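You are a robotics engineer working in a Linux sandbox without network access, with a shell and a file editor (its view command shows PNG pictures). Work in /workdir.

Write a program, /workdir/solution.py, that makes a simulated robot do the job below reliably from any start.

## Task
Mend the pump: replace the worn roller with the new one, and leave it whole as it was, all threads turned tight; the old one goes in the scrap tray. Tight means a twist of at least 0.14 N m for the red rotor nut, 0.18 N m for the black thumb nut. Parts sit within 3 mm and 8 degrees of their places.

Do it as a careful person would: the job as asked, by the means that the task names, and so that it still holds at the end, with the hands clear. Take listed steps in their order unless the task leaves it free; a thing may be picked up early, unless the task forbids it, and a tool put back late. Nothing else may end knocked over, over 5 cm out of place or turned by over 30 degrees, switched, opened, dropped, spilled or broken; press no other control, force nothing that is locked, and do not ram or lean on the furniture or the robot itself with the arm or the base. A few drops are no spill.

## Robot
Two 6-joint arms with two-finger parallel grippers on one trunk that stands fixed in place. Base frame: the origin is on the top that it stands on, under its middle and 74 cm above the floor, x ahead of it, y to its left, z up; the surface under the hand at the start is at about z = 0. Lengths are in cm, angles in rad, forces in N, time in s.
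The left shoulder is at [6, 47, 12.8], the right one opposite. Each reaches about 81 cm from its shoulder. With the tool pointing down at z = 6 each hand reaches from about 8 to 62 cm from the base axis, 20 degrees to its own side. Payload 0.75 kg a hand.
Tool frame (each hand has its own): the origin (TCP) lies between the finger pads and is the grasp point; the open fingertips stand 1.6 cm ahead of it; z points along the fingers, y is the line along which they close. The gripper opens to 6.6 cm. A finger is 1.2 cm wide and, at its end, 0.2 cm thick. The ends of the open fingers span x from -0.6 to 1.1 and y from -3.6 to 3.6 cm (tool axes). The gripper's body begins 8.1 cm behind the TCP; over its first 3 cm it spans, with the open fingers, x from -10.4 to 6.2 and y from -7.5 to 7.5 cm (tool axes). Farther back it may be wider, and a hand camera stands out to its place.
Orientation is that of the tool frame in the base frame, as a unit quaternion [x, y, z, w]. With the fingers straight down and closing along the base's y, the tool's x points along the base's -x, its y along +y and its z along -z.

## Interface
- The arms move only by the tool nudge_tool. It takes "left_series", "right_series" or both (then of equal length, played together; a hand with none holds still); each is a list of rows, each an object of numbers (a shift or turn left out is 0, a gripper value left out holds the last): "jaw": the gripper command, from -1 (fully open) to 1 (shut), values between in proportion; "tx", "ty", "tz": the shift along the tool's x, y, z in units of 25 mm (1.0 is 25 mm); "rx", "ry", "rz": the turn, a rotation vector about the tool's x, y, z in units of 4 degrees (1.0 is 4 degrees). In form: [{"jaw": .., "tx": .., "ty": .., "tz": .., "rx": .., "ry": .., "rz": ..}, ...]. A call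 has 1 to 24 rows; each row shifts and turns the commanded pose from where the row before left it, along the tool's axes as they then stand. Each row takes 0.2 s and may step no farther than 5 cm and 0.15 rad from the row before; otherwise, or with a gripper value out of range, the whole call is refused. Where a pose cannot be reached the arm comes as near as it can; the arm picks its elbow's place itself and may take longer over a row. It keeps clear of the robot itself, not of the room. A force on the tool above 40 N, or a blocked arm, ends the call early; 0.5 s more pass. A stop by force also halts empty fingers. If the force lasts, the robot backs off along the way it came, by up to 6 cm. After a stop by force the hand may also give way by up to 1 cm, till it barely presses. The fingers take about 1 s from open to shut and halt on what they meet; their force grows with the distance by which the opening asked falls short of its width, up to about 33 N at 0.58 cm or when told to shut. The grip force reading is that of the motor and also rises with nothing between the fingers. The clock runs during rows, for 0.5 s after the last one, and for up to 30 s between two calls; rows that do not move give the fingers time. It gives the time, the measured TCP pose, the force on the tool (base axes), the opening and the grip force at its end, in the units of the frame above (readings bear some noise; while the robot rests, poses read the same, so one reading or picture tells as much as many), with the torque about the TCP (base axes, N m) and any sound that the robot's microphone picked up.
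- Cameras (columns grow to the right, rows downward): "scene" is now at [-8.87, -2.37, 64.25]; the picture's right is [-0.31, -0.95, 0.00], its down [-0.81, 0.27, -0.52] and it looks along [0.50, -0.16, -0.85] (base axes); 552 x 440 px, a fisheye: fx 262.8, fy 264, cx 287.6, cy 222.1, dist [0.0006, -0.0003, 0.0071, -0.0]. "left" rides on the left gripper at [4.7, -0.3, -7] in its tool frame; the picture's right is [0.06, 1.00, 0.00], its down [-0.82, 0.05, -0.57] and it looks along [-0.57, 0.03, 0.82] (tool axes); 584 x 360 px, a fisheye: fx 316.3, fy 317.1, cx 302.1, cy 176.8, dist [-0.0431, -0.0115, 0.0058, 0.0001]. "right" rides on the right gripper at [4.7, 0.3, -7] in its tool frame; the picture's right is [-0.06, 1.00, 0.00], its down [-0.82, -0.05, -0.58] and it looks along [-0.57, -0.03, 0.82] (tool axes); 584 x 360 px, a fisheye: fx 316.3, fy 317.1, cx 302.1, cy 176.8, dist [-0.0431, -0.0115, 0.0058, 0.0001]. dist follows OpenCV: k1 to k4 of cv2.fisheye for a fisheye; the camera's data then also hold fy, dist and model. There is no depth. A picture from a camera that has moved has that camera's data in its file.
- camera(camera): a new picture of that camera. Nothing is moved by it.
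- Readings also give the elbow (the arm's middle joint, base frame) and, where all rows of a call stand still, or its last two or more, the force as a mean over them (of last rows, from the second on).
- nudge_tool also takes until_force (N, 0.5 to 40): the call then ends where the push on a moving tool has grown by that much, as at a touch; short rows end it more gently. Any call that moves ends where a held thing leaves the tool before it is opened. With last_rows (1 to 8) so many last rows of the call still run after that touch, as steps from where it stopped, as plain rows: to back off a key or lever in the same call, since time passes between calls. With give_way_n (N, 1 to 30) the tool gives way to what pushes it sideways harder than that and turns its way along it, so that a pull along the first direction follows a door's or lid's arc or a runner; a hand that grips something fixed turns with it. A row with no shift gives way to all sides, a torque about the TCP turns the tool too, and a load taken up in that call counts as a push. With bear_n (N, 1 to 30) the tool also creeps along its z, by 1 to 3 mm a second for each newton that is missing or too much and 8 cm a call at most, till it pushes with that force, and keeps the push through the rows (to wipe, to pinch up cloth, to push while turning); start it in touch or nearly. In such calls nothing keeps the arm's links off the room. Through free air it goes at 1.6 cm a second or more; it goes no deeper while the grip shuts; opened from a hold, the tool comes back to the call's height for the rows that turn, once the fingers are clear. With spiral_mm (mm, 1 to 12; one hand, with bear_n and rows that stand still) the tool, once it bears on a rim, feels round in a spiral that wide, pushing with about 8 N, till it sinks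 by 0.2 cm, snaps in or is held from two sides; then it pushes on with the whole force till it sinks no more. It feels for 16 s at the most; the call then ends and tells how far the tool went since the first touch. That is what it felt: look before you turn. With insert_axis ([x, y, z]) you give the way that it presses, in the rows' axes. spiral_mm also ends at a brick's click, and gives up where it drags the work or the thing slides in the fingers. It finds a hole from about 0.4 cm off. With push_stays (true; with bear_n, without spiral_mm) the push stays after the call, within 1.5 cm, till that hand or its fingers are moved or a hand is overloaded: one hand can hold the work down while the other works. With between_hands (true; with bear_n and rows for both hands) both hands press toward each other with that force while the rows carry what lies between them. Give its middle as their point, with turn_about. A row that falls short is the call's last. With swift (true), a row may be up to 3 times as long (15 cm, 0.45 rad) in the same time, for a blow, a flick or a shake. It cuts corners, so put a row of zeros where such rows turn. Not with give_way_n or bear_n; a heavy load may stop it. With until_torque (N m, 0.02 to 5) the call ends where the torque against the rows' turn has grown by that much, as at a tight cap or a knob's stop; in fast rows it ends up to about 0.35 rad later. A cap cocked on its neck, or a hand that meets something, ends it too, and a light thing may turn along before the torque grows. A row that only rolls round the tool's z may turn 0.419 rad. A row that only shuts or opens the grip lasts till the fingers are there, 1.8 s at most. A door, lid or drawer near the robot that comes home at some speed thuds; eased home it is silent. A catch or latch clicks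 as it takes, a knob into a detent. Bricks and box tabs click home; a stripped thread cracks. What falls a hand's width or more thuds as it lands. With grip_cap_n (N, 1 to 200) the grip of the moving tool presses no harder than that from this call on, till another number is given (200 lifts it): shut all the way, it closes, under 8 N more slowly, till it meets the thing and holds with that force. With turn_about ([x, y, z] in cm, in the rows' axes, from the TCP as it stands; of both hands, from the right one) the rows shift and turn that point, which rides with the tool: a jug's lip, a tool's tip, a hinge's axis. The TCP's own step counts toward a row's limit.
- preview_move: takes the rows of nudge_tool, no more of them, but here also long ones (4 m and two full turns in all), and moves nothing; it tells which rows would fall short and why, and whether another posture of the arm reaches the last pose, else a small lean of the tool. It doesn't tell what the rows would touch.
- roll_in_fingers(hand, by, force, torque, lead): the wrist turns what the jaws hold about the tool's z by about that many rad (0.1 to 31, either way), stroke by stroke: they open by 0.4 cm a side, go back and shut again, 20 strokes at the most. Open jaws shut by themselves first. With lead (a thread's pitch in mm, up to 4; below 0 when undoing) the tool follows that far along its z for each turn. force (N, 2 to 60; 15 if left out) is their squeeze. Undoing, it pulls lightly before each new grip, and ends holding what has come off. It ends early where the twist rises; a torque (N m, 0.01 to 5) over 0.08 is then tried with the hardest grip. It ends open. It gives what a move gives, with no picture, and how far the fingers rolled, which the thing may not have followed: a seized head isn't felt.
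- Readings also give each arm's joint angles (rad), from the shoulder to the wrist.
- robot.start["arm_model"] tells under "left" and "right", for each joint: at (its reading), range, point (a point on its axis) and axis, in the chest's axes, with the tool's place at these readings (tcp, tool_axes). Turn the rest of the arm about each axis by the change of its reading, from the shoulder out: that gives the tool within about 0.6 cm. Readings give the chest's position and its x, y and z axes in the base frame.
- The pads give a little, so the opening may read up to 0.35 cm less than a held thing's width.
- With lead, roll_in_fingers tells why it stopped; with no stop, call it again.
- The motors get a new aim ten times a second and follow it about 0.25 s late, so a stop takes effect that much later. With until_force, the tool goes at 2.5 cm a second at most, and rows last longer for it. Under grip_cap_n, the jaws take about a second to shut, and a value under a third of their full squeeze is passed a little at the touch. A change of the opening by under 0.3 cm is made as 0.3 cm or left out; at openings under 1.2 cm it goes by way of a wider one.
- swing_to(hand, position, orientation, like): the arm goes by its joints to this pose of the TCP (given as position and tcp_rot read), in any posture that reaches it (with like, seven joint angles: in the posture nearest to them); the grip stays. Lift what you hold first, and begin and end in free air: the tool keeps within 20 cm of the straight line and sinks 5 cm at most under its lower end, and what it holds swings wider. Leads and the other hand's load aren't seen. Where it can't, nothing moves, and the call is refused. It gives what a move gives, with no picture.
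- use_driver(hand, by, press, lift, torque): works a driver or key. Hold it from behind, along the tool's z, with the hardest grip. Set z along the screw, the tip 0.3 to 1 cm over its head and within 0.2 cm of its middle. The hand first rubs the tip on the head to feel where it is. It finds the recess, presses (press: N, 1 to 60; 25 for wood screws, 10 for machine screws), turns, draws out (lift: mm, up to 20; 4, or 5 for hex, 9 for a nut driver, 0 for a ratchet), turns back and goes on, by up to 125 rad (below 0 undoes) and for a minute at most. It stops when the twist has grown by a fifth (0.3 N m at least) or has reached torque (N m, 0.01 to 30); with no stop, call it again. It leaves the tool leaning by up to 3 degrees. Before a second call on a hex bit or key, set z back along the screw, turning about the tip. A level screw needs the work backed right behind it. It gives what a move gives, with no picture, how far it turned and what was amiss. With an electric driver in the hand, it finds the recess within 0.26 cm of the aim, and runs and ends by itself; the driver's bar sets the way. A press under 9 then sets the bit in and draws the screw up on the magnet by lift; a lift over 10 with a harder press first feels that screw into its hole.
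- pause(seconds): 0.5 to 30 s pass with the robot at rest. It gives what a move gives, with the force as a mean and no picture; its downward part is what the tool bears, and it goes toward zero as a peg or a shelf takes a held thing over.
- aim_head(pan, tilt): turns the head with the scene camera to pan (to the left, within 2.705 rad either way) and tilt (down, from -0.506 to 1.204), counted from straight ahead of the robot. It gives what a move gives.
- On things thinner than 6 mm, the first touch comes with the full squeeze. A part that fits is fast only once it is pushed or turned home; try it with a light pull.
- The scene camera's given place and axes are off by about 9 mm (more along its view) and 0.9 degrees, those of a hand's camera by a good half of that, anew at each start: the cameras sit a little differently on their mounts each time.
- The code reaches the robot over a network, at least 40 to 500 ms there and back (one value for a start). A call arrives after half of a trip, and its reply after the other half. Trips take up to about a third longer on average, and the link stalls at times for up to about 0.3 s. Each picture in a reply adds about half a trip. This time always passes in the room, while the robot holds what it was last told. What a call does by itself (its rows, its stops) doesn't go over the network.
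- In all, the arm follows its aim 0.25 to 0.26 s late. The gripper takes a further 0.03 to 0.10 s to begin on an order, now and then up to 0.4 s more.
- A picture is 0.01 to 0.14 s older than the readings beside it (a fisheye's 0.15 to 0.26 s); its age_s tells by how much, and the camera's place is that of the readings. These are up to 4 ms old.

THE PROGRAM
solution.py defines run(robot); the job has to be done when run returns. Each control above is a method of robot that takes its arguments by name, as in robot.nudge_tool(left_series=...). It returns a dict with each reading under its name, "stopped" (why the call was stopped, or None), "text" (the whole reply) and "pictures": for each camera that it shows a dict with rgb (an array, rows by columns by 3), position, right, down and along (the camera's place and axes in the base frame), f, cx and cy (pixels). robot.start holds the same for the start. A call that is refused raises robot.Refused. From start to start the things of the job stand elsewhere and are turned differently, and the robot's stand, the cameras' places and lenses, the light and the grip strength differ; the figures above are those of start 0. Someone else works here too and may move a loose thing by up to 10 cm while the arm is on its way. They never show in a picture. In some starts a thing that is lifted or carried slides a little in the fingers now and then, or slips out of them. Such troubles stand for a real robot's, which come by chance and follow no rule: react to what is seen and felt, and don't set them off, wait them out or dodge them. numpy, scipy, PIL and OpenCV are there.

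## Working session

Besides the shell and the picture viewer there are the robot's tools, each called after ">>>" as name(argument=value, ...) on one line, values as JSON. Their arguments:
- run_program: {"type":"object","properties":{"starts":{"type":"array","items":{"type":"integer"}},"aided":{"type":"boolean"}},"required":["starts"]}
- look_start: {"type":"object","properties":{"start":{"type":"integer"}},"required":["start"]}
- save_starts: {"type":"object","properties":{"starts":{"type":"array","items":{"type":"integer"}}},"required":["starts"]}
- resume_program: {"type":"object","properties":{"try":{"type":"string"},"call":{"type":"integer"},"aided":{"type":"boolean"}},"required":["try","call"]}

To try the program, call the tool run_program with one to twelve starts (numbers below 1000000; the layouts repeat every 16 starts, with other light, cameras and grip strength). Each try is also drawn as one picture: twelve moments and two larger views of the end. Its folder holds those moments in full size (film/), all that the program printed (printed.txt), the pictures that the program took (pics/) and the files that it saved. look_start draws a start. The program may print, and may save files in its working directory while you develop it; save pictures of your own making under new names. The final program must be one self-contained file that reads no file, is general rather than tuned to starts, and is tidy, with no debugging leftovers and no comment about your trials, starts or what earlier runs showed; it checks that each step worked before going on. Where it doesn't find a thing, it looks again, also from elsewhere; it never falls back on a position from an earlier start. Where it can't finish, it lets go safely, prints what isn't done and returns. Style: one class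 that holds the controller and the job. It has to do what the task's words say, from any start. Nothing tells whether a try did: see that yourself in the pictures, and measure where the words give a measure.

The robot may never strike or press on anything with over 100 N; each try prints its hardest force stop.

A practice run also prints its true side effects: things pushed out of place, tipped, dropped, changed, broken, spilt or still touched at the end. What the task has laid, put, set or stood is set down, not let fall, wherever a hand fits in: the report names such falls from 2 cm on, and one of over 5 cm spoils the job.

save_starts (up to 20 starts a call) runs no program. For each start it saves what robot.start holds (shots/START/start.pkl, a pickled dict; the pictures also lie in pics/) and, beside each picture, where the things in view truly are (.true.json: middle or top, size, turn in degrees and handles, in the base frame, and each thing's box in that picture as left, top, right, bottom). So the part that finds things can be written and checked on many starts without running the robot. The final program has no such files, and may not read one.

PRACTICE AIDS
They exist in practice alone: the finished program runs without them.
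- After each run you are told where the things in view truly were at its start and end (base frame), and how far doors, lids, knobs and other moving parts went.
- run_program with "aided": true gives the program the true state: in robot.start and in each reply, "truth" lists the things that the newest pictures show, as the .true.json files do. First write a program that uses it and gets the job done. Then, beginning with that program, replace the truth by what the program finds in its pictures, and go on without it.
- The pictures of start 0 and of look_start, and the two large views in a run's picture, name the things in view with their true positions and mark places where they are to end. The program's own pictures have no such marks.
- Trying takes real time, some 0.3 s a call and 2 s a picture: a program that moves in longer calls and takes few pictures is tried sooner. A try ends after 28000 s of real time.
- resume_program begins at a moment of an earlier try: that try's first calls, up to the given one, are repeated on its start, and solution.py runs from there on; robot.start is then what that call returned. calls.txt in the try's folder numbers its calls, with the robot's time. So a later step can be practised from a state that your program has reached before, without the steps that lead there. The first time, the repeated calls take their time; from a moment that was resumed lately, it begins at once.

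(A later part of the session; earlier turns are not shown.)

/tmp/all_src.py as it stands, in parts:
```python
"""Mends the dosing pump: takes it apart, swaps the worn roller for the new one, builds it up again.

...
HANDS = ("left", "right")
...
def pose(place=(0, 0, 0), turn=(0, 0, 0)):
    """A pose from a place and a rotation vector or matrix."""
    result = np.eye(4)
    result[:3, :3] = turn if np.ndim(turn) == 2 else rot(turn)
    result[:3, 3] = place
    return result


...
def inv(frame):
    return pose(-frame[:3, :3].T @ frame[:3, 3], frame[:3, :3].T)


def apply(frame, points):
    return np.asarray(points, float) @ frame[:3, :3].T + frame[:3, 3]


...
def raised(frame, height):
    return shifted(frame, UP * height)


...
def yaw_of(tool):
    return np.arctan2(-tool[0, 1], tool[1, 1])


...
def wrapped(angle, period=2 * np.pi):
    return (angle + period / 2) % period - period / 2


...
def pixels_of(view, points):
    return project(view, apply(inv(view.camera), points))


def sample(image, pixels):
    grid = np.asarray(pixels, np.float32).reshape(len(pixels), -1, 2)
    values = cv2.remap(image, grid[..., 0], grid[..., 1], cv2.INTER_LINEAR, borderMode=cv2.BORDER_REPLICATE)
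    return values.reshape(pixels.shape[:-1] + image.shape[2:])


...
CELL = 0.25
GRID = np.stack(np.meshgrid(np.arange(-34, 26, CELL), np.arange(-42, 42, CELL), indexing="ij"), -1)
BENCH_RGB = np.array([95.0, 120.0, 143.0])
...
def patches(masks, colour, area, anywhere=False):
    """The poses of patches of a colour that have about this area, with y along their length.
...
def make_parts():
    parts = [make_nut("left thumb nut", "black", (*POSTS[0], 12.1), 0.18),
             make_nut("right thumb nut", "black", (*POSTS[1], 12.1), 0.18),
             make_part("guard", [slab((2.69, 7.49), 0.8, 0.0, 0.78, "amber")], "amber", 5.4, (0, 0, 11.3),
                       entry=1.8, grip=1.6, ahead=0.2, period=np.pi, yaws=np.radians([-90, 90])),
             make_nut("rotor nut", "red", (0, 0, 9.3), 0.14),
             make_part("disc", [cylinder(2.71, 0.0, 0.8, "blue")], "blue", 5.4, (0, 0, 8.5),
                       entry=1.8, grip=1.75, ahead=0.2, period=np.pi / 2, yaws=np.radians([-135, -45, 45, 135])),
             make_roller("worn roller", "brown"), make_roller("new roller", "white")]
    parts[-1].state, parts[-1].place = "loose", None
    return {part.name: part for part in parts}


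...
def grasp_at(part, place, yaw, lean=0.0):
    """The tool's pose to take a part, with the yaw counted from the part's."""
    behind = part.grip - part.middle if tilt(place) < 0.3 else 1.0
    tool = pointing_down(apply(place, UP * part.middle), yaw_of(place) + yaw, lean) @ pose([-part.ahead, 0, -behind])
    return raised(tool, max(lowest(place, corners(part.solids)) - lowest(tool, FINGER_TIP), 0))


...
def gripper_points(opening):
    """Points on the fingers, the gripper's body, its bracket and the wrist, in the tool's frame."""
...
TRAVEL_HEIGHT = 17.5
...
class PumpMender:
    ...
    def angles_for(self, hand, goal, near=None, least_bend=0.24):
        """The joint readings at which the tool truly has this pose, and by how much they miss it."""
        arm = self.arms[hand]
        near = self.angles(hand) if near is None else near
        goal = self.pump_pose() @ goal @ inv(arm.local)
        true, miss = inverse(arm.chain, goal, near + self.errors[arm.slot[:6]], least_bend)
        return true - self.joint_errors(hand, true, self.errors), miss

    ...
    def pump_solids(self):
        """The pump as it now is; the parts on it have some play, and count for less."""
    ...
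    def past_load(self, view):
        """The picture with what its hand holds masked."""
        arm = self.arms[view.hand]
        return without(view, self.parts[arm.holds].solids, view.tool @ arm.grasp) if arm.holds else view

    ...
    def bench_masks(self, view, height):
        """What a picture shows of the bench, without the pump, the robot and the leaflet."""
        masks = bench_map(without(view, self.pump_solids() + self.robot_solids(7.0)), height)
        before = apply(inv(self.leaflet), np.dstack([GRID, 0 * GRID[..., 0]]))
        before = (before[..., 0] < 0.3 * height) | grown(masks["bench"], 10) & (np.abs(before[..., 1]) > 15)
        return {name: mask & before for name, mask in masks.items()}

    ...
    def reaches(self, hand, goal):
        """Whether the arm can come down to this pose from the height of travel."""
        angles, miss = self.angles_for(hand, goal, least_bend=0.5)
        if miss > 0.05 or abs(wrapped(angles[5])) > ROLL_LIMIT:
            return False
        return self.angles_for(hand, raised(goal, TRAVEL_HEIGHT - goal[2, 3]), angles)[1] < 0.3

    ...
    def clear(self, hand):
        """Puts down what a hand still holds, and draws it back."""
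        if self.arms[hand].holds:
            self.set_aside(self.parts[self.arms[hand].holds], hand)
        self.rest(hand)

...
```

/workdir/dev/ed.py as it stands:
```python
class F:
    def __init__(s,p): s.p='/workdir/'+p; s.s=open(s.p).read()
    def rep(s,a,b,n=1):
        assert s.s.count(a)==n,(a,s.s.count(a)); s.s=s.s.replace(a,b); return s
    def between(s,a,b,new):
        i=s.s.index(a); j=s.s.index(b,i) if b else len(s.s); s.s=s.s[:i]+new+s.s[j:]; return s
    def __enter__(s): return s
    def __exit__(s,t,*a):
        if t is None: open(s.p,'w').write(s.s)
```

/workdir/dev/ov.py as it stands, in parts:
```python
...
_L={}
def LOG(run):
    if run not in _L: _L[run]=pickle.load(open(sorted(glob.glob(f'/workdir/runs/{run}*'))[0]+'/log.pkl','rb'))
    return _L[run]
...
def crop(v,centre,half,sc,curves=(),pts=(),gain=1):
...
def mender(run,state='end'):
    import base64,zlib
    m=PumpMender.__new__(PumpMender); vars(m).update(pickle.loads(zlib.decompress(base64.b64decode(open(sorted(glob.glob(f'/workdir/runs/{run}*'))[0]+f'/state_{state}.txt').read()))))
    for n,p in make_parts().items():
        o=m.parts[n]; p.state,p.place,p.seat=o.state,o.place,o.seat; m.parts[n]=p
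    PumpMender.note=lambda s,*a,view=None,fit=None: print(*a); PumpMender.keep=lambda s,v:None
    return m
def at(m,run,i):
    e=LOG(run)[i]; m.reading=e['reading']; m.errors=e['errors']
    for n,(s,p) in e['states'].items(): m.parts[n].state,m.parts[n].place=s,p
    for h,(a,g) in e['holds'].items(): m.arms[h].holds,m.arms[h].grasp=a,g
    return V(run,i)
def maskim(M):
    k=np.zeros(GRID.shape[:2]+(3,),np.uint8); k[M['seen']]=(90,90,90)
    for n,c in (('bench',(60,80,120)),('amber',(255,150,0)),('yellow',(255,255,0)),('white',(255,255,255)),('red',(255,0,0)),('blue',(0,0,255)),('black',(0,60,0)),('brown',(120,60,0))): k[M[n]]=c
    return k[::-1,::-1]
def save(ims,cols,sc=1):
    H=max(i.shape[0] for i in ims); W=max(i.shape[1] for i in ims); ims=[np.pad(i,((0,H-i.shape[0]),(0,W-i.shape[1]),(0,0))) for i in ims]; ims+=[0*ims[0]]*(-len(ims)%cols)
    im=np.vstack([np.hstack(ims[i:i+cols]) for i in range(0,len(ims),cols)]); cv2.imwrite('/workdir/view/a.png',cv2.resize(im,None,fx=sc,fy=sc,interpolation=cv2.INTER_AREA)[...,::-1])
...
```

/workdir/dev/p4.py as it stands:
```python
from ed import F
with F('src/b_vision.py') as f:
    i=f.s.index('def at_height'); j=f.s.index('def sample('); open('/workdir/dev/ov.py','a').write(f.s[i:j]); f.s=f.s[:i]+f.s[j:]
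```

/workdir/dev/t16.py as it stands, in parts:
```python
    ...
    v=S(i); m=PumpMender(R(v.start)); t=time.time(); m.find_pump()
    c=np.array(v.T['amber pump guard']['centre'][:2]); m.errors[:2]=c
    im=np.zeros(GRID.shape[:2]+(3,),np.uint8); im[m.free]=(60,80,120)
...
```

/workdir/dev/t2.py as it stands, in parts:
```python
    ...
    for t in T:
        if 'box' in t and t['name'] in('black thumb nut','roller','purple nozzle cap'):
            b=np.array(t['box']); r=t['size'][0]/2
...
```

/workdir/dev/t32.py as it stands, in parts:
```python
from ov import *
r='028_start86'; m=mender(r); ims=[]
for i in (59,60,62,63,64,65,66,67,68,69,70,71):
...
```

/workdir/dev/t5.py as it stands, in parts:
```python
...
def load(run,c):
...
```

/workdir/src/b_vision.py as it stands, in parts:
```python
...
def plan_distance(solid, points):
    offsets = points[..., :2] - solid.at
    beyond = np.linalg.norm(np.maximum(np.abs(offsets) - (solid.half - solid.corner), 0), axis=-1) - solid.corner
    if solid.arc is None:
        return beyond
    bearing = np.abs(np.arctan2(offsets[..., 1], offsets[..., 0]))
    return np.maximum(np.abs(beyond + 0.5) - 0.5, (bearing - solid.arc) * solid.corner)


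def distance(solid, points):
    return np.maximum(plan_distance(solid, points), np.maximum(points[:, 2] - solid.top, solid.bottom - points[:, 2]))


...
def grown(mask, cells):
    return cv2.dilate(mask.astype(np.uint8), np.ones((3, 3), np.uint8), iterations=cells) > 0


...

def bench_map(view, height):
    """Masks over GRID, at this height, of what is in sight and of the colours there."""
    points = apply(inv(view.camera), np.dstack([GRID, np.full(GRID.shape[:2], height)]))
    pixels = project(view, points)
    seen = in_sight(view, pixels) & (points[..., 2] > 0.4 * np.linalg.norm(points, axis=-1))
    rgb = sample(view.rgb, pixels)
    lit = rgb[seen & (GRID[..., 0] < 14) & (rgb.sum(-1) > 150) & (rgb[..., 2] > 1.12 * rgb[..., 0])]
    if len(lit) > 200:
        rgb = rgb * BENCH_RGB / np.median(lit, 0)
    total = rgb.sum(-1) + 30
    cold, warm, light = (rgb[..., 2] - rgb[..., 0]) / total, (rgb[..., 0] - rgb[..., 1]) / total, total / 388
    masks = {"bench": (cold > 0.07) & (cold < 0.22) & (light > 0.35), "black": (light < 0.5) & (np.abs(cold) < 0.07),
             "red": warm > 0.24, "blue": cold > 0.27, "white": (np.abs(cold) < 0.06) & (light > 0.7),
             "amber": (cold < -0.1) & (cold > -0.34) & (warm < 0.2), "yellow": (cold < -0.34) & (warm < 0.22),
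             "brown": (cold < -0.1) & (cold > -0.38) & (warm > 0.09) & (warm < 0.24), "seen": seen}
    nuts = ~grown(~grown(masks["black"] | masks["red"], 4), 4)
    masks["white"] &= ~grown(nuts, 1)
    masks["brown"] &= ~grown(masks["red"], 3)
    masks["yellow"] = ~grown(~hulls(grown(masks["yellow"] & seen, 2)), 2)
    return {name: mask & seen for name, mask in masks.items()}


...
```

```bash
cd /workdir && cat > dev/t34.py <<'E'
# collects colour samples of loose parts in scene pictures
from ov import *
import ov
out=[]
for run in sorted(glob.glob('/workdir/runs/02[0138]_*')):
    r=os.path.basename(run)
    try: m=mender(r)
    except Exception as e: print(r,e); continue
    L=LOG(r)
    for i,e in enumerate(L):
        if e['hand']!='scene' or i==0 or not e['truth']: continue
        v=at(m,r,i); c=np.r_[np.round((m.errors[:2]-[29.7,3])/5)*5+[29.7,3],0]
        T=[(t['name'],np.array(t['centre'])-c) for t in e['truth'] if 'centre' in t and t['centre'][2]<2 and t['tilt']<20 and any(n in t['name'] for n in('nut','roller','disc','guard'))]
        out.append(dict(run=r,i=i,T=T,v=SimpleNamespace(**{k:getattr(v,k) for k in('raw','hidden','camera','focal','centre','lens','given')}),leaflet=m.leaflet,errors=m.errors,states=e['states']))
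    ov._L.clear()
pickle.dump(out,open('/tmp/scenes.pkl','wb')); print(len(out),sum(len(o['T']) for o in out))
E
dev/R t34.py; nproc; free -g | head -2
```

```text
020_start17 [Errno 2] No such file or directory: '/workdir/runs/020_start17/state_end.txt'
020_start19 [Errno 2] No such file or directory: '/workdir/runs/020_start19/state_end.txt'
020_start23 [Errno 2] No such file or directory: '/workdir/runs/020_start23/state_end.txt'
020_start24 [Errno 2] No such file or directory: '/workdir/runs/020_start24/state_end.txt'
020_start26 [Errno 2] No such file or directory: '/workdir/runs/020_start26/state_end.txt'
349 1391
2
               total        used        free      shared  buff/cache   available
Mem:               3           0           0           0           2           3
```

```bash
cd /workdir && cat > dev/p5.py <<'E'
from ed import F
with F('src/b_vision.py') as f:
    f.rep('''    beyond = np.linalg.norm(np.maximum(np.abs(offsets) - (solid.half - solid.corner), 0), axis=-1) - solid.corner
''','''    sides = np.abs(offsets) - (solid.half - solid.corner)
    beyond = np.linalg.norm(np.maximum(sides, 0), axis=-1) + np.minimum(sides.max(-1), 0) - solid.corner
''')
E
dev/R p5.py; cat > dev/t33.py <<'E'
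from ov import *
import sys
r,i='028_start61',47
m=mender(r); part=m.parts['new roller']; at(m,r,i)
rows=[]
S=m.pump_solids(); G=gripper_points(3.0)
for h in HANDS:
  for yaw in range(-180,180,15):
    for lean in (0,8,-8,15,-15,22,-22,28,-28):
      for side in (0,8,-8,15,-15):
        g=grasp_at(part,part.place,np.radians(yaw)-yaw_of(part.place),np.radians(lean))
        g=g@pose([0,0,1.3])@pose(turn=[np.radians(side),0,0])@pose([0,0,-1.3])
        pts=apply(g,G); D=np.array([distance(s,pts) for s in S]); pump=D.min(); w=np.unravel_index(D.argmin(),D.shape)
        b=apply(inv(m.leaflet),pts); leaf=(0.87*(0.55*b[:,2]-b[:,0])).min()
        if min(pump,leaf)<-0.5: continue
        a,miss=m.angles_for(h,g,least_bend=0.5); up=m.angles_for(h,raised(g,TRAVEL_HEIGHT-g[2,3]),a)[1]
        rows.append((min(pump,leaf),h,yaw,lean,side,round(pump,2),w[0],G[w[1]],round(leaf,2),round(miss,2),round(up,2),round(wrapped(a[5]),2),round(a[2],2),m.reaches(h,g)))
for name,sel in (('no side',lambda x:x[4]==0 and x[-1]),('side',lambda x:x[4]!=0 and x[-1]),('unreached',lambda x:x[4]==0 and not x[-1])):
    print(name)
    for x in sorted(filter(sel,rows),key=lambda x:-x[0])[:12]: print(*x[1:])
E
dev/R t33.py
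```

```text
no side
left -45 15 0 -0.24 0 [ 1.95 -3.9  -1.9 ] 2.35 0.0 0.0 0.1 1.03 True
left -30 15 0 -0.32 4 [ 6.2 -2.  -6. ] 1.99 0.0 0.0 0.41 1.0 True
left -90 22 0 -0.34 0 [ 2.4 -4.8 -3.4] 0.52 0.0 0.0 -0.93 1.07 True
right 75 22 0 -0.34 0 [ 2.4  4.8 -3.4] 2.28 0.0 0.0 -0.54 0.98 True
left -75 15 0 -0.34 2 [ 3.  -6.  -5.4] 2.12 0.0 0.0 -0.53 0.98 True
left -60 15 0 -0.37 4 [ 3.  -6.  -5.4] 2.31 0.0 0.0 -0.22 1.02 True
left 90 -22 0 -0.39 0 [-2.05  4.8  -3.4 ] 0.83 0.0 0.0 2.2 1.09 True
left 105 -22 0 -0.39 0 [-2.05  4.8  -3.4 ] 2.27 0.0 0.0 2.51 1.19 True
right -105 -22 0 -0.39 0 [-2.05 -4.8  -3.4 ] 2.27 0.0 0.0 2.6 1.02 True
left 105 -15 0 -0.44 2 [-2.79  6.   -5.4 ] 2.0 0.0 0.0 2.6 1.02 True
right 45 22 0 -0.47 0 [ 1.95  3.9  -1.9 ] 2.5 0.0 0.0 0.17 1.04 True
left -75 22 0 -0.47 6 [ 6.2 -7.5 -8.1] 2.28 0.0 0.0 -0.62 1.16 True
side
left -165 0 -15 0.21 8 [-10.4   4.   -8.1] 2.57 0.0 0.0 -2.1 1.01 True
left -75 22 8 0.21 0 [ 1.95 -3.9  -1.9 ] 0.86 0.0 0.0 -0.72 1.04 True
left 105 -22 -8 0.18 0 [-2.05  4.8  -3.4 ] 0.81 0.0 0.0 2.4 1.08 True
left -30 15 15 0.19 2 [ 3.  -6.  -5.4] 0.09 0.0 0.0 0.14 1.13 True
right -75 -28 -8 0.07 0 [ 1.95 -3.9  -1.9 ] 0.29 0.0 0.0 1.93 1.08 True
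right 60 22 -15 0.16 0 [ 1.95  3.9  -1.9 ] 0.07 0.0 0.0 -0.45 0.92 True
right -180 -8 15 0.05 8 [ -8.77   2.   -11.  ] 3.01 0.0 0.27 -2.29 0.91 True
right 60 28 -15 -0.0 0 [ 1.95  3.9  -1.9 ] 0.49 0.0 0.0 -0.57 1.09 True
left 120 -28 -15 -0.02 0 [-1.49  3.9  -1.9 ] 0.2 0.0 0.0 2.45 1.26 True
right -120 -28 15 -0.02 0 [-1.49 -3.9  -1.9 ] 0.22 0.0 0.0 2.55 1.12 True
left -45 22 15 -0.02 0 [ 1.95 -3.9  -1.9 ] 1.17 0.0 0.0 -0.26 1.22 True
left -180 -8 -15 -0.02 6 [ -8.77  -4.   -11.  ] 3.0 0.0 0.0 -2.35 1.1 True
unreached
left -180 8 0 0.61 8 [-10.4   4.   -8.1] 0.99 17.4 31.6 -2.26 0.5 False
right -180 8 0 0.61 8 [-10.4   4.   -8.1] 0.99 21.74 18.62 -2.14 0.48 False
left -180 0 0 0.59 8 [-8.77  4.   -8.1 ] 2.27 5.08 20.01 -2.27 0.5 False
right -180 0 0 0.59 8 [-8.77  4.   -8.1 ] 2.27 19.51 21.2 -2.22 0.48 False
left -180 -8 0 0.44 8 [-8.77  4.   -8.1 ] 3.27 0.0 21.57 -2.22 0.7 False
right -180 -8 0 0.44 8 [-8.77  4.   -8.1 ] 3.27 7.9 60.25 -2.19 0.48 False
left -90 8 0 0.38 0 [-1.49 -3.9  -1.9 ] 1.48 0.0 21.61 -0.75 0.7 False
left 90 -8 0 0.38 0 [-1.49  3.9  -1.9 ] 1.6 0.0 21.21 2.38 0.75 False
right -90 8 0 0.38 0 [-1.49 -3.9  -1.9 ] 1.48 21.44 26.93 2.41 0.48 False
right 90 -8 0 0.38 0 [-1.49  3.9  -1.9 ] 1.6 21.74 26.56 -0.73 0.48 False
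left 90 0 0 0.32 2 [-2.79  6.   -5.4 ] 1.93 4.85 19.99 2.43 0.5 False
right 90 0 0 0.32 2 [-2.79  6.   -5.4 ] 1.93 23.02 21.38 -0.65 0.48 False
```

```bash
cd /workdir && cat > dev/t35.py <<'E'
from ov import *
import collections
D=pickle.load(open('/tmp/scenes.pkl','rb')); m=mender('028_start86')
NM={'red rotor nut':'rotor nut','black thumb nut':'left thumb nut','roller':'new roller','worn roller':'worn roller','blue rotor disc':'disc','amber pump guard':'guard'}
stat=collections.defaultdict(lambda:[0,0,0,0]); miss=[]; false=collections.defaultdict(list)
def view_of(o):
    v=SimpleNamespace(**vars(o['v'])); v.rgb=cv2.GaussianBlur(v.raw.astype(np.float32),(0,0),0.7); return v
for o in D[::int(sys.argv[1]) if len(sys.argv)>1 else 1]:
    v=view_of(o); m.leaflet=o['leaflet']; m.errors=o['errors']
    for n,(s,p) in o['states'].items(): m.parts[n].state,m.parts[n].place=s,p
    for name in {t[0] for t in o['T']}:
        part=m.parts[NM[name]]; M=m.bench_masks(v,0.7*part.height); P=patches(M,part.colour,part.area)
        C=[c for n,c in o['T'] if n==name]
        for c in C:
            near=np.linalg.norm(GRID-c[:2],axis=-1)<1.5
            if M['seen'][near].mean()<0.95: continue
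            ok=any(np.linalg.norm(p[:2,3]-c[:2])<2 for p in P); stat[name][0]+=1; stat[name][1]+=not ok
            if not ok: miss.append((o,name,c))
        F=[p[:2,3] for p in P if all(np.linalg.norm(p[:2,3]-c[:2])>2 for c in C)]; stat[name][2]+=1; stat[name][3]+=len(F); false[name]+=[(o,name,np.r_[f,1]) for f in F]
for k,s in stat.items(): print(k,'seen',s[0],'missed',s[1],'false/pic',round(s[3]/s[2],2))
print(collections.Counter((o['run'],n) for o,n,c in miss))
ims=[];done=set()
for o,n,c in miss:
    if (o['run'],n) in done: continue
    done.add((o['run'],n)); v=view_of(o); im=crop(v,c,14,5); cv2.putText(im,o['run'][-2:]+n[:5],(2,12),0,0.45,(255,255,0),1); ims.append(im)
if ims: save(ims[:40],8)
E
time dev/R t35.py 1
```

```text
roller seen 186 missed 0 false/pic 2.2
black thumb nut seen 533 missed 528 false/pic 0.74
amber pump guard seen 207 missed 0 false/pic 0.87
red rotor nut seen 164 missed 157 false/pic 0.0
blue rotor disc seen 118 missed 0 false/pic 0.0
worn roller seen 86 missed 73 false/pic 0.93
Counter({('020_start31', 'black thumb nut'): 21, ('028_start86', 'black thumb nut'): 19, ('020_start30', 'black thumb nut'): 17, ('023_start51', 'black thumb nut'): 17, ('028_start64', 'black thumb nut'): 17, ('021_start47', 'black thumb nut'): 16, ('020_start29', 'black thumb nut'): 15, ('021_start32', 'black thumb nut'): 15, ('021_start34', 'black thumb nut'): 15, ('021_start39', 'black thumb nut'): 15, ('021_start43', 'black thumb nut'): 15, ('021_start45', 'black thumb nut'): 15, ('023_start48', 'black thumb nut'): 15, ('028_start63', 'black thumb nut'): 15, ('020_start27', 'black thumb nut'): 14, ('021_start37', 'black thumb nut'): 14, ('023_start58', 'black thumb nut'): 14, ('028_start59', 'black thumb nut'): 14, ('028_start66', 'black thumb nut'): 14, ('021_start36',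 'black thumb nut'): 13, ('023_start52', 'black thumb nut'): 13, ('028_start61', 'black thumb nut'): 13, ('028_start62', 'black thumb nut'): 13, ('028_start67', 'black thumb nut'): 13, ('028_start68', 'black thumb nut'): 13, ('020_start25', 'black thumb nut'): 11, ('020_start28', 'black thumb nut'): 11, ('021_start33', 'black thumb nut'): 11, ('021_start38', 'black thumb nut'): 11, ('021_start40', 'black thumb nut'): 11, ('021_start41', 'black thumb nut'): 11, ('023_start49', 'black thumb nut'): 11, ('023_start54', 'black thumb nut'): 11, ('023_start56', 'black thumb nut'): 11, ('023_start57', 'black thumb nut'): 11, ('028_start60', 'black thumb nut'): 11, ('028_start65', 'black thumb nut'): 11, ('028_start70', 'black thumb nut'): 11, ('020_start22', 'black thumb nut'): 10, ('028_start86', 'red rotor nut'): 7, ('020_start30', 'red rotor nut'): 6, ('021_start47', 'red rotor nut'): 6, ('023_start51', 'red rotor nut'): 6, ('020_start29', 'red rotor nut'): 5, ('020_start31', 'red rotor nut'): 5, ('021_start32', 'red rotor nut'): 5, ('021_start34', 'red rotor nut'): 5, ('021_start37', 'red rotor nut'): 5, ('021_start39', 'red rotor nut'): 5, ('021_start43', 'red rotor nut'): 5, ('021_start45', 'red rotor nut'): 5, ('023_start48', 'red rotor nut'): 5, ('023_start51', 'worn roller'): 5, ('028_start59', 'red rotor nut'): 5, ('028_start63', 'red rotor nut'): 5, ('028_start64', 'red rotor nut'): 5, ('028_start86', 'worn roller'): 5, ('020_start27', 'red rotor nut'): 4, ('020_start31', 'worn roller'): 4, ('021_start36', 'red rotor nut'): 4, ('023_start52', 'red rotor nut'): 4, ('028_start61', 'red rotor nut'): 4, ('028_start62', 'red rotor nut'): 4, ('028_start64', 'worn roller'): 4, ('028_start66', 'red rotor nut'): 4, ('028_start67', 'red rotor nut'): 4, ('028_start68', 'red rotor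 nut'): 4, ('020_start22', 'red rotor nut'): 3, ('020_start28', 'red rotor nut'): 3, ('020_start29', 'worn roller'): 3, ('020_start30', 'worn roller'): 3, ('021_start33', 'red rotor nut'): 3, ('021_start38', 'red rotor nut'): 3, ('021_start41', 'red rotor nut'): 3, ('023_start48', 'worn roller'): 3, ('023_start49', 'red rotor nut'): 3, ('023_start54', 'red rotor nut'): 3, ('023_start56', 'red rotor nut'): 3, ('028_start59', 'worn roller'): 3, ('028_start60', 'red rotor nut'): 3, ('028_start65', 'red rotor nut'): 3, ('028_start66', 'worn roller'): 3, ('028_start70', 'red rotor nut'): 3, ('020_start25', 'red rotor nut'): 2, ('020_start27', 'worn roller'): 2, ('021_start34', 'worn roller'): 2, ('021_start39', 'worn roller'): 2, ('021_start40', 'red rotor nut'): 2, ('021_start43', 'worn roller'): 2, ('021_start45', 'worn roller'): 2, ('021_start47', 'worn roller'): 2, ('023_start52', 'worn roller'): 2, ('023_start57', 'worn roller'): 2, ('023_start58', 'red rotor nut'): 2, ('028_start62', 'worn roller'): 2, ('028_start63', 'worn roller'): 2, ('028_start67', 'worn roller'): 2, ('028_start68', 'worn roller'): 2, ('028_start70', 'worn roller'): 2, ('020_start22', 'worn roller'): 1, ('020_start25', 'worn roller'): 1, ('020_start28', 'worn roller'): 1, ('021_start32', 'worn roller'): 1, ('021_start33', 'worn roller'): 1, ('021_start36', 'worn roller'): 1, ('021_start37', 'worn roller'): 1, ('021_start38', 'worn roller'): 1, ('021_start41', 'worn roller'): 1, ('023_start49', 'worn roller'): 1, ('023_start54', 'worn roller'): 1, ('023_start57', 'red rotor nut'): 1, ('028_start60', 'worn roller'): 1, ('028_start61', 'worn roller'): 1, ('028_start65', 'worn roller'): 1})
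real	0m25.422s
user	0m25.217s
sys	0m0.637s
```

View /workdir/view/a.png

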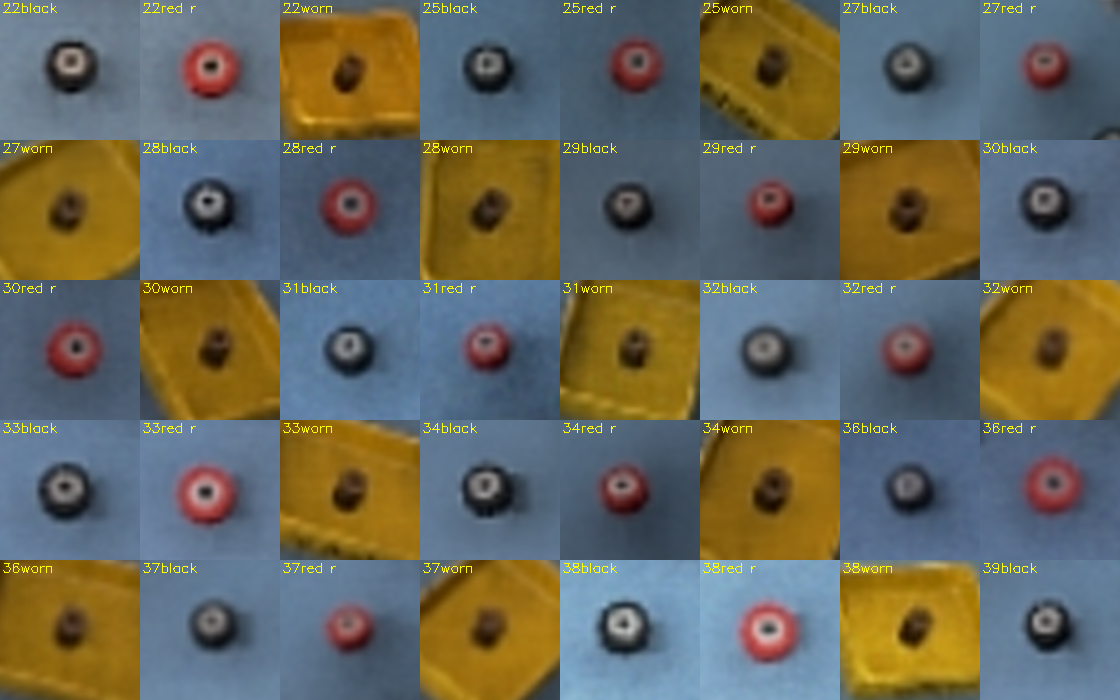

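```bash
cd /workdir && cat > dev/t36.py <<'E'
from ov import *
import collections
D=pickle.load(open('/tmp/scenes.pkl','rb')); m=mender('028_start86')
def view_of(o):
    v=SimpleNamespace(**vars(o['v'])); v.rgb=cv2.GaussianBlur(v.raw.astype(np.float32),(0,0),0.7); return v
done=set(); ims=[]; R=collections.defaultdict(list)
for o in D:
    for n,c in o['T']:
        if (o['run'],n) in done or n not in('red rotor nut','black thumb nut','roller'): continue
        v=view_of(o); m.leaflet=o['leaflet']; m.errors=o['errors']; M=m.bench_masks(v,1.26)
        d=np.linalg.norm(GRID-c[:2],axis=-1)
        if M['seen'][d<2.5].mean()<0.99: continue
        done.add((o['run'],n))
        px=pixels_of(v,np.dstack([GRID,np.full(GRID.shape[:2],1.26)])); rgb=sample(v.rgb,px); lit=rgb[M['seen']&(GRID[...,0]<14)&(rgb.sum(-1)>150)&(rgb[...,2]>1.12*rgb[...,0])]; rgb=rgb*BENCH_RGB/np.median(lit,0)
        t=rgb.sum(-1)+30; cold,warm,light=(rgb[...,2]-rgb[...,0])/t,(rgb[...,0]-rgb[...,1])/t,t/388
        k=d<2; ring=(d>2.2)&(d<3)
        R[n].append([*np.sort(warm[k])[::-1][[5,30,60]],*np.sort(light[k])[[5,30,60]],np.median(cold[k][np.argsort(light[k])[:40]]),np.median(light[ring]),np.sort(light[k])[-10],(~M['bench'][k]).sum()/16])
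        if len(ims)<48 and n!='roller':
            i,j=np.round((c[:2]-GRID[0,0])/CELL).astype(int); sl=np.s_[i-12:i+12,j-12:j+12]
            ims+=[cv2.resize(x,None,fx=5,fy=5,interpolation=cv2.INTER_NEAREST) for x in(np.clip(rgb[sl],0,255).astype(np.uint8),np.ascontiguousarray(maskim(M)[::-1,::-1][sl]))]
for n,a in R.items(): print(n,'warm 5/30/60, light 5/30/60, cold of dark, ring light, max light, nonbench area\n',np.percentile(a,[0,10,50,90,100],axis=0))
save(ims,10)
E
dev/R t36.py
```

```text
roller warm 5/30/60, light 5/30/60, cold of dark, ring light, max light, nonbench area
 [[ 0.   -0.01 -0.03  0.57  0.6   0.65  0.09  0.64  1.02  4.  ]
 [ 0.   -0.01 -0.03  0.58  0.62  0.66  0.09  0.64  1.13  4.36]
 [ 0.01 -0.   -0.02  0.77  0.86  0.91  0.1   0.93  1.45  5.69]
 [ 0.01  0.   -0.01  0.87  0.93  0.99  0.11  1.04  1.58  7.49]
 [ 0.02  0.   -0.01  0.88  0.96  1.01  0.11  1.06  1.62  7.94]]
black thumb nut warm 5/30/60, light 5/30/60, cold of dark, ring light, max light, nonbench area
 [[ 0.   -0.01 -0.03  0.28  0.44  0.62  0.06  1.02  0.97  4.25]
 [ 0.   -0.   -0.03  0.3   0.47  0.63  0.07  1.05  1.01  4.49]
 [ 0.01 -0.   -0.02  0.34  0.51  0.66  0.08  1.07  1.05  4.88]
 [ 0.01  0.   -0.02  0.38  0.53  0.68  0.1   1.1   1.09  5.25]
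 [ 0.01  0.   -0.02  0.43  0.58  0.7   0.12  1.13  1.11  5.5 ]]
red rotor nut warm 5/30/60, light 5/30/60, cold of dark, ring light, max light, nonbench area
 [[ 0.23  0.17  0.11  0.35  0.49  0.61 -0.25  0.83  0.89  9.81]
 [ 0.25  0.18  0.12  0.4   0.52  0.66 -0.21  0.85  0.92 10.66]
 [ 0.28  0.2   0.15  0.55  0.67  0.76 -0.14  0.92  1.   11.25]
 [ 0.33  0.23  0.17  0.66  0.78  0.87 -0.1   1.07  1.11 11.62]
 [ 0.36  0.26  0.2   0.75  0.83  0.92 -0.07  1.09  1.23 11.75]]
```

View /workdir/view/a.png

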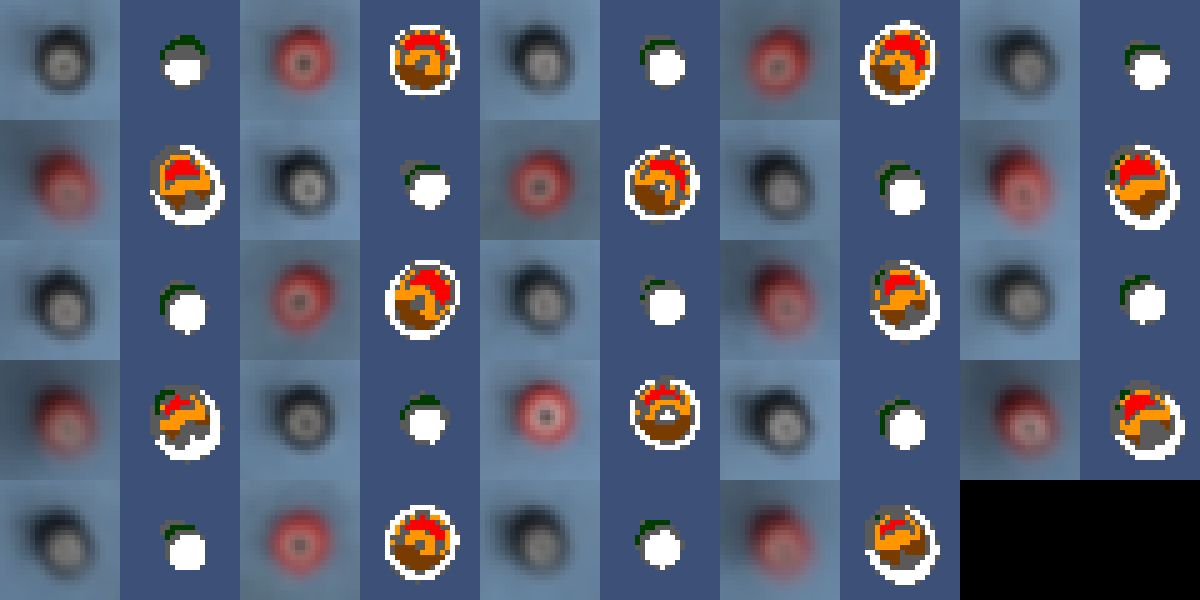

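```bash
cd /workdir && cat > dev/t34.py <<'E'
# collects pictures with loose parts in sight
from ov import *
import ov
for kind in ('scene','hand'):
  out=[]
  for run in sorted(glob.glob('/workdir/runs/02[01348]_*')):
    r=os.path.basename(run)
    if not os.path.exists(run+'/state_end.txt'): continue
    m=mender(r); L=LOG(r); mine=[]
    for i,e in enumerate(L):
        if (e['hand']=='scene')!=(kind=='scene') or i==0 or not e['truth'] or e['camera'] is None or e['camera'][2,3]<14: continue
        v=at(m,r,i); c=np.r_[np.round((m.errors[:2]-[29.7,3])/5)*5+[29.7,3],0]
        T=[(t['name'],np.array(t['centre'])-c,t['tilt']) for t in e['truth'] if 'centre' in t and 0<t['centre'][2]<2 and any(n in t['name'] for n in('nut','roller','disc','guard'))]
        if kind=='hand':
            if i<12 or not T: continue
            v=m.past_load(v)
        mine.append(dict(run=r,i=i,T=T,v=SimpleNamespace(**{k:getattr(v,k) for k in('raw','hidden','camera','focal','centre','lens','given')}),leaflet=m.leaflet,errors=m.errors,states=e['states']))
    n=7 if kind=='scene' else 12
    out+=mine if len(mine)<=n else [mine[k] for k in np.linspace(0,len(mine)-1,n).astype(int)]
    ov._L.clear()
  pickle.dump(out,open(f'/tmp/{kind}s.pkl','wb')); print(len(out),sum(len(o['T']) for o in out))
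E
dev/R t34.py; cat > dev/t35.py <<'E'
from ov import *
import collections
m=mender('028_start86')
NM={'red rotor nut':'rotor nut','black thumb nut':'left thumb nut','roller':'new roller','worn roller':'worn roller','blue rotor disc':'disc','amber pump guard':'guard'}
def view_of(o):
    v=SimpleNamespace(**vars(o['v'])); v.rgb=cv2.GaussianBlur(v.raw.astype(np.float32),(0,0),0.7); return v
ims=[]
for kind in sys.argv[1].split(','):
  D=pickle.load(open(f'/tmp/{kind}s.pkl','rb')); stat=collections.defaultdict(lambda:[0,0,0,0,0,0]); miss=[]; false=[]
  for o in D:
    v=view_of(o); m.leaflet=o['leaflet']; m.errors=o['errors']; MM={}
    for n,(s,p) in o['states'].items(): m.parts[n].state,m.parts[n].place=s,p
    for name in NM:
        part=m.parts[NM[name]]; h=round(part.height,1)
        if h not in MM: MM[h]=m.bench_masks(v,0.7*part.height)
        M=MM[h]; P=patches(M,part.colour,part.area); s=stat[name]
        C=[(c,t) for n,c,t in o['T'] if n==name]
        for c,t in C:
            near=np.linalg.norm(GRID-c[:2],axis=-1)<(3 if 'guard' in name else 2)
            if not near.any() or M['seen'][near].mean()<0.95: continue
            ok=any(np.linalg.norm(p[:2,3]-c[:2])<2 for p in P); k=0 if t<20 else 4; s[k]+=1; s[k+1]+=not ok
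            if not ok: miss.append((o,name,c))
        F=[p[:2,3] for p in P if all(np.linalg.norm(p[:2,3]-c[:2])>2 for c,t in C)]; s[2]+=1; s[3]+=len(F); false+=[(o,name,np.r_[f,1]) for f in F]
  for k,s in stat.items(): print(kind,k,'missed',s[1],'of',s[0],'; fallen',s[5],'of',s[4],'; false/pic',round(s[3]/s[2],2))
  done=set(); show=miss if len(sys.argv)<3 else [f for f in false if sys.argv[2] in f[1]]; mine=[]
  for o,n,c in show:
    if (o['run'],n,*np.round(c[:2]/4)) in done: continue
    done.add((o['run'],n,*np.round(c[:2]/4))); v=view_of(o); im=crop(v,c,*((18,4) if kind=='scene' else (72,1))); cv2.putText(im,o['run'][1:3]+'/'+o['run'][9:]+' '+n[:5],(2,12),0,0.45,(255,255,0),1); mine.append(im)
  ims+=mine if len(mine)<=24 else [mine[k] for k in np.linspace(0,len(mine)-1,24).astype(int)]
if ims: save(ims,8)
E
dev/R t35.py scene,hand; cat > dev/p6.py <<'E'
from ed import F
with F('src/b_vision.py') as f:
    f.between('''    masks = {"bench":''','''    masks["yellow"] =''','''    shade = light / cv2.morphologyEx(light, cv2.MORPH_CLOSE, np.ones((17, 17), np.uint8))
    masks = {"bench": (cold > 0.07) & (cold < 0.22) & (light > 0.35), "blue": cold > 0.27,
             "black": (shade < 0.65) & (cold > -0.06) & (cold < 0.15) & (warm < 0.05),
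             "red": (warm > 0.1) & (cold + 1.3 * warm > 0), "white": (np.abs(cold) < 0.06) & (light > 0.7),
             "amber": (cold < -0.1) & (cold > -0.34) & (warm < 0.2), "yellow": (cold < -0.34) & (warm < 0.22),
             "brown": (shade < 0.8) & (cold < -0.04) & (warm > 0.05), "seen": seen}
    nuts = ~grown(~grown(masks["black"] | masks["red"], 4), 4)
    masks["white"] &= ~grown(nuts, 1)
    masks["brown"] &= ~grown(masks["red"], 3)
''')
E
cp src/b_vision.py /tmp/b_old.py; dev/R p6.py; echo; dev/R t35.py scene,hand
```

```text
323 1184
553 2018
scene red rotor nut missed 125 of 133 ; fallen 0 of 1 ; false/pic 0.0
scene black thumb nut missed 445 of 448 ; fallen 2 of 4 ; false/pic 0.85
scene roller missed 0 of 178 ; fallen 0 of 0 ; false/pic 2.01
scene worn roller missed 49 of 63 ; fallen 4 of 4 ; false/pic 0.96
scene blue rotor disc missed 0 of 90 ; fallen 0 of 0 ; false/pic 0.0
scene amber pump guard missed 0 of 171 ; fallen 0 of 0 ; false/pic 0.8
hand red rotor nut missed 1 of 46 ; fallen 0 of 1 ; false/pic 0.0
hand black thumb nut missed 7 of 156 ; fallen 0 of 9 ; false/pic 0.33
hand roller missed 1 of 44 ; fallen 0 of 0 ; false/pic 0.46
hand worn roller missed 51 of 86 ; fallen 2 of 4 ; false/pic 0.41
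hand blue rotor disc missed 0 of 23 ; fallen 0 of 1 ; false/pic 0.01
hand amber pump guard missed 10 of 26 ; fallen 0 of 0 ; false/pic 0.19

scene red rotor nut missed 0 of 133 ; fallen 0 of 1 ; false/pic 0.0
scene black thumb nut missed 0 of 448 ; fallen 0 of 4 ; false/pic 0.92
scene roller missed 0 of 178 ; fallen 0 of 0 ; false/pic 0.97
scene worn roller missed 6 of 63 ; fallen 0 of 4 ; false/pic 1.69
scene blue rotor disc missed 0 of 90 ; fallen 0 of 0 ; false/pic 0.0
scene amber pump guard missed 0 of 171 ; fallen 0 of 0 ; false/pic 0.8
hand red rotor nut missed 0 of 46 ; fallen 0 of 1 ; false/pic 0.04
hand black thumb nut missed 3 of 156 ; fallen 0 of 9 ; false/pic 0.68
hand roller missed 14 of 44 ; fallen 0 of 0 ; false/pic 0.43
hand worn roller missed 45 of 86 ; fallen 3 of 4 ; false/pic 0.55
hand blue rotor disc missed 0 of 23 ; fallen 0 of 1 ; false/pic 0.01
hand amber pump guard missed 10 of 26 ; fallen 0 of 0 ; false/pic 0.19
```

View /workdir/view/a.png

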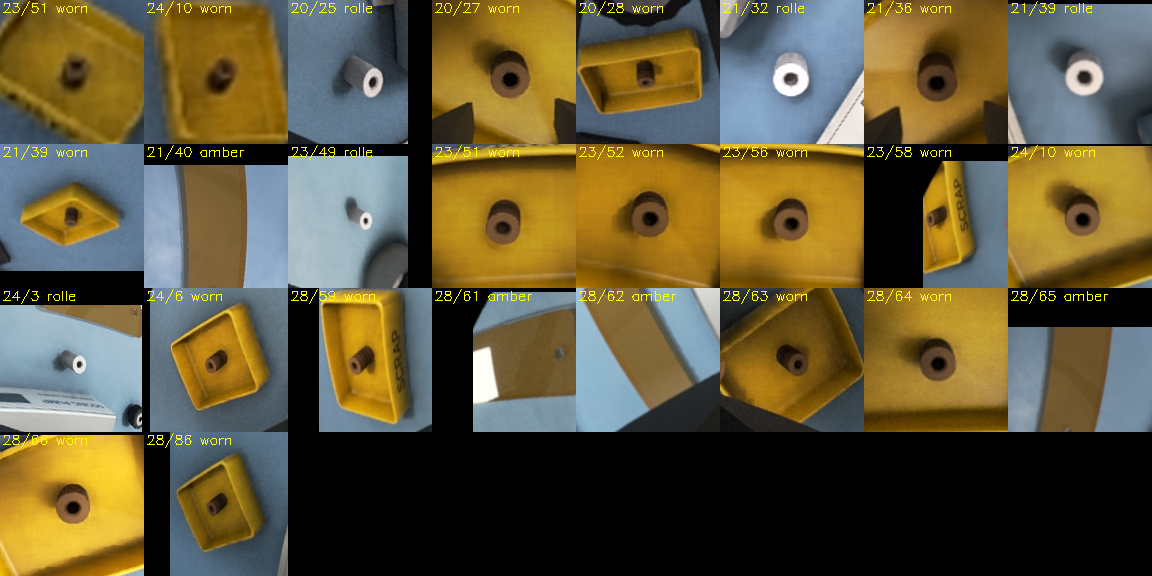

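```bash
cd /workdir && cat > dev/t37.py <<'E'
from ov import *
import collections
m=mender('028_start86')
def view_of(o):
    v=SimpleNamespace(**vars(o['v'])); v.rgb=cv2.GaussianBlur(v.raw.astype(np.float32),(0,0),0.7); return v
src=open('/workdir/src/b_vision.py').read(); a=src.index('def bench_map'); b=src.index('    masks = {"bench"'); exec(src[a:b].replace('bench_map','feat')+'    return cold,warm,light,shade,rgb\n')
for kind in('scene','hand'):
  R=collections.defaultdict(list)
  for o in pickle.load(open(f'/tmp/{kind}s.pkl','rb')):
    for n,c,t in o['T']:
        if n not in('worn roller','red rotor nut','amber pump guard'): continue
        v=view_of(o); m.leaflet=o['leaflet']; m.errors=o['errors']; d=np.linalg.norm(GRID-c[:2],axis=-1)
        M=bench_map(v,1.5)
        if not (d<2).any() or M['seen'][d<2].mean()<0.99: continue
        cold,warm,light,shade,rgb=feat(v,1.5)
        if n=='worn roller':
            tray=np.median(cold[(d>1.8)&(d<2.4)])<-0.2; k=(d<0.7); ring=(d>1.6)&(d<2.4)
            R[n+str(tray)].append([np.median(x[k]) for x in(cold,warm,light,shade,-cold/warm)])
            if tray: R['tray'].append([np.median(x[ring]) for x in(cold,warm,light,shade,-cold/warm)]+[np.percentile(cold[ring],90),np.percentile(shade[ring],10)])
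        else:
            k=(d<1.3)&(d>0.9); R[n].append([np.median(x[k]) for x in(cold,warm,light,shade,-cold/warm)])
  for n,a in R.items(): print(kind,n,len(a),'cold warm light shade ratio\n',np.percentile(a,[0,10,50,90,100],axis=0))
E
dev/R t37.py
```

```text
scene amber pump guard 171 cold warm light shade ratio
 [[-0.26  0.05  0.61  0.75  2.45]
 [-0.25  0.06  0.62  0.86  2.55]
 [-0.18  0.07  0.75  0.97  2.69]
 [-0.16  0.09  0.88  0.99  2.91]
 [-0.14  0.09  0.91  1.    3.01]]
scene red rotor nut 134 cold warm light shade ratio
 [[-0.23  0.1   0.7   0.72  0.77]
 [-0.2   0.14  0.76  0.8   0.88]
 [-0.16  0.17  0.84  0.84  0.94]
 [-0.12  0.21  0.96  0.89  0.98]
 [-0.08  0.23  1.05  0.91  1.01]]
scene worn rollerTrue 66 cold warm light shade ratio
 [[-0.39  0.12  0.31  0.4   2.05]
 [-0.36  0.12  0.41  0.49  2.11]
 [-0.31  0.13  0.49  0.55  2.2 ]
 [-0.27  0.15  0.56  0.6   2.34]
 [-0.26  0.16  0.6   0.65  2.63]]
scene tray 66 cold warm light shade ratio
 [[-0.44  0.12  0.61  0.9   3.09 -0.41  0.78]
 [-0.44  0.12  0.75  0.92  3.24 -0.4   0.81]
 [-0.42  0.13  0.87  0.96  3.32 -0.39  0.9 ]
 [-0.41  0.13  0.93  0.98  3.38 -0.37  0.93]
 [-0.4   0.13  1.01  1.    3.43 -0.35  0.96]]
scene worn rollerFalse 2 cold warm light shade ratio
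 [[-0.14  0.06  0.47  0.57  1.76]
 [-0.13  0.07  0.48  0.57  1.77]
 [-0.13  0.07  0.53  0.57  1.82]
 [-0.12  0.07  0.58  0.57  1.87]
 [-0.11  0.08  0.59  0.58  1.88]]
hand worn rollerTrue 85 cold warm light shade ratio
 [[-0.44  0.07  0.26  0.23  1.74]
 [-0.26  0.11  0.32  0.39  1.85]
 [-0.22  0.11  0.44  0.49  1.91]
 [-0.2   0.13  0.64  0.65  1.96]
 [-0.18  0.19  0.92  1.    5.13]]
hand tray 85 cold warm light shade ratio
 [[-0.45  0.04  0.59  0.86  2.9  -0.42  0.38]
 [-0.43  0.07  0.68  0.93  3.15 -0.4   0.59]
 [-0.4   0.12  0.91  0.96  3.42 -0.35  0.81]
 [-0.34  0.13  1.03  0.98  4.74 -0.26  0.92]
 [-0.21  0.14  1.38  1.    5.82 -0.17  0.96]]
hand amber pump guard 34 cold warm light shade ratio
 [[-0.25  0.05  0.53  0.52  2.34]
 [-0.23  0.06  0.57  0.89  2.61]
 [-0.21  0.07  0.63  0.96  2.87]
 [-0.15  0.08  0.75  0.98  3.09]
 [-0.13  0.09  0.86  0.99  3.37]]
hand red rotor nut 44 cold warm light shade ratio
 [[-0.46  0.1   0.55  0.6   0.99]
 [-0.42  0.31  0.68  0.69  1.01]
 [-0.35  0.34  0.77  0.73  1.03]
 [-0.3   0.41  0.85  0.76  1.04]
 [-0.06  0.45  0.96  0.79  1.05]]
hand worn rollerFalse 5 cold warm light shade ratio
 [[-0.21  0.01  0.52  0.54  1.6 ]
 [-0.21  0.04  0.53  0.57  1.69]
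 [-0.2   0.1   0.56  0.67  1.84]
 [-0.08  0.11  0.74  0.72  1.95]
 [-0.01  0.12  0.76  0.74  1.98]]/workdir/dev/t37.py:18: RuntimeWarning: divide by zero encountered in divide
  R[n+str(tray)].append([np.median(x[k]) for x in(cold,warm,light,shade,-cold/warm)])
/workdir/dev/t37.py:19: RuntimeWarning: divide by zero encountered in divide
  if tray: R['tray'].append([np.median(x[ring]) for x in(cold,warm,light,shade,-cold/warm)]+[np.percentile(cold[ring],90),np.percentile(shade[ring],10)])
```

```bash
cd /workdir && cat > dev/p7.py <<'E'
from ed import F
with F('src/b_vision.py') as f:
    f.between('''    masks = {"bench":''','''    masks["yellow"] =''','''    hue = -cold / np.maximum(warm, 0.01)
    masks = {"bench": (cold > 0.07) & (cold < 0.22) & (light > 0.35), "blue": cold > 0.27,
             "black": (shade < 0.65) & (cold > -0.06) & (cold < 0.15) & (warm < 0.05),
             "red": (warm > 0.1) & (hue < 1.3), "white": (np.abs(cold) < 0.06) & (light > 0.7),
             "amber": (cold < -0.1) & (cold > -0.34) & (warm < 0.2), "yellow": (cold < -0.34) & (warm < 0.22),
             "brown": (shade < 0.8) & (warm > 0.04) & (hue > 1.35) & (hue < 2.55), "seen": seen}
    nuts = cv2.blur((masks["black"] | masks["red"]).astype(np.float32), (11, 11)) > 0.3
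    masks["white"] &= ~grown(nuts, 2)
''')
E
dev/R p7.py; dev/R t35.py scene,hand; cp view/a.png view/b.png; dev/R t35.py scene,hand black >/dev/null
```

```text
scene red rotor nut missed 0 of 133 ; fallen 0 of 1 ; false/pic 0.0
scene black thumb nut missed 0 of 448 ; fallen 0 of 4 ; false/pic 0.92
scene roller missed 1 of 178 ; fallen 0 of 0 ; false/pic 0.54
scene worn roller missed 0 of 63 ; fallen 0 of 4 ; false/pic 0.04
scene blue rotor disc missed 0 of 90 ; fallen 0 of 0 ; false/pic 0.0
scene amber pump guard missed 0 of 171 ; fallen 0 of 0 ; false/pic 0.8
hand red rotor nut missed 0 of 46 ; fallen 0 of 1 ; false/pic 0.04
hand black thumb nut missed 3 of 156 ; fallen 0 of 9 ; false/pic 0.68
hand roller missed 1 of 44 ; fallen 0 of 0 ; false/pic 0.44
hand worn roller missed 2 of 86 ; fallen 1 of 4 ; false/pic 0.1
hand blue rotor disc missed 0 of 23 ; fallen 0 of 1 ; false/pic 0.01
hand amber pump guard missed 10 of 26 ; fallen 0 of 0 ; false/pic 0.19
```

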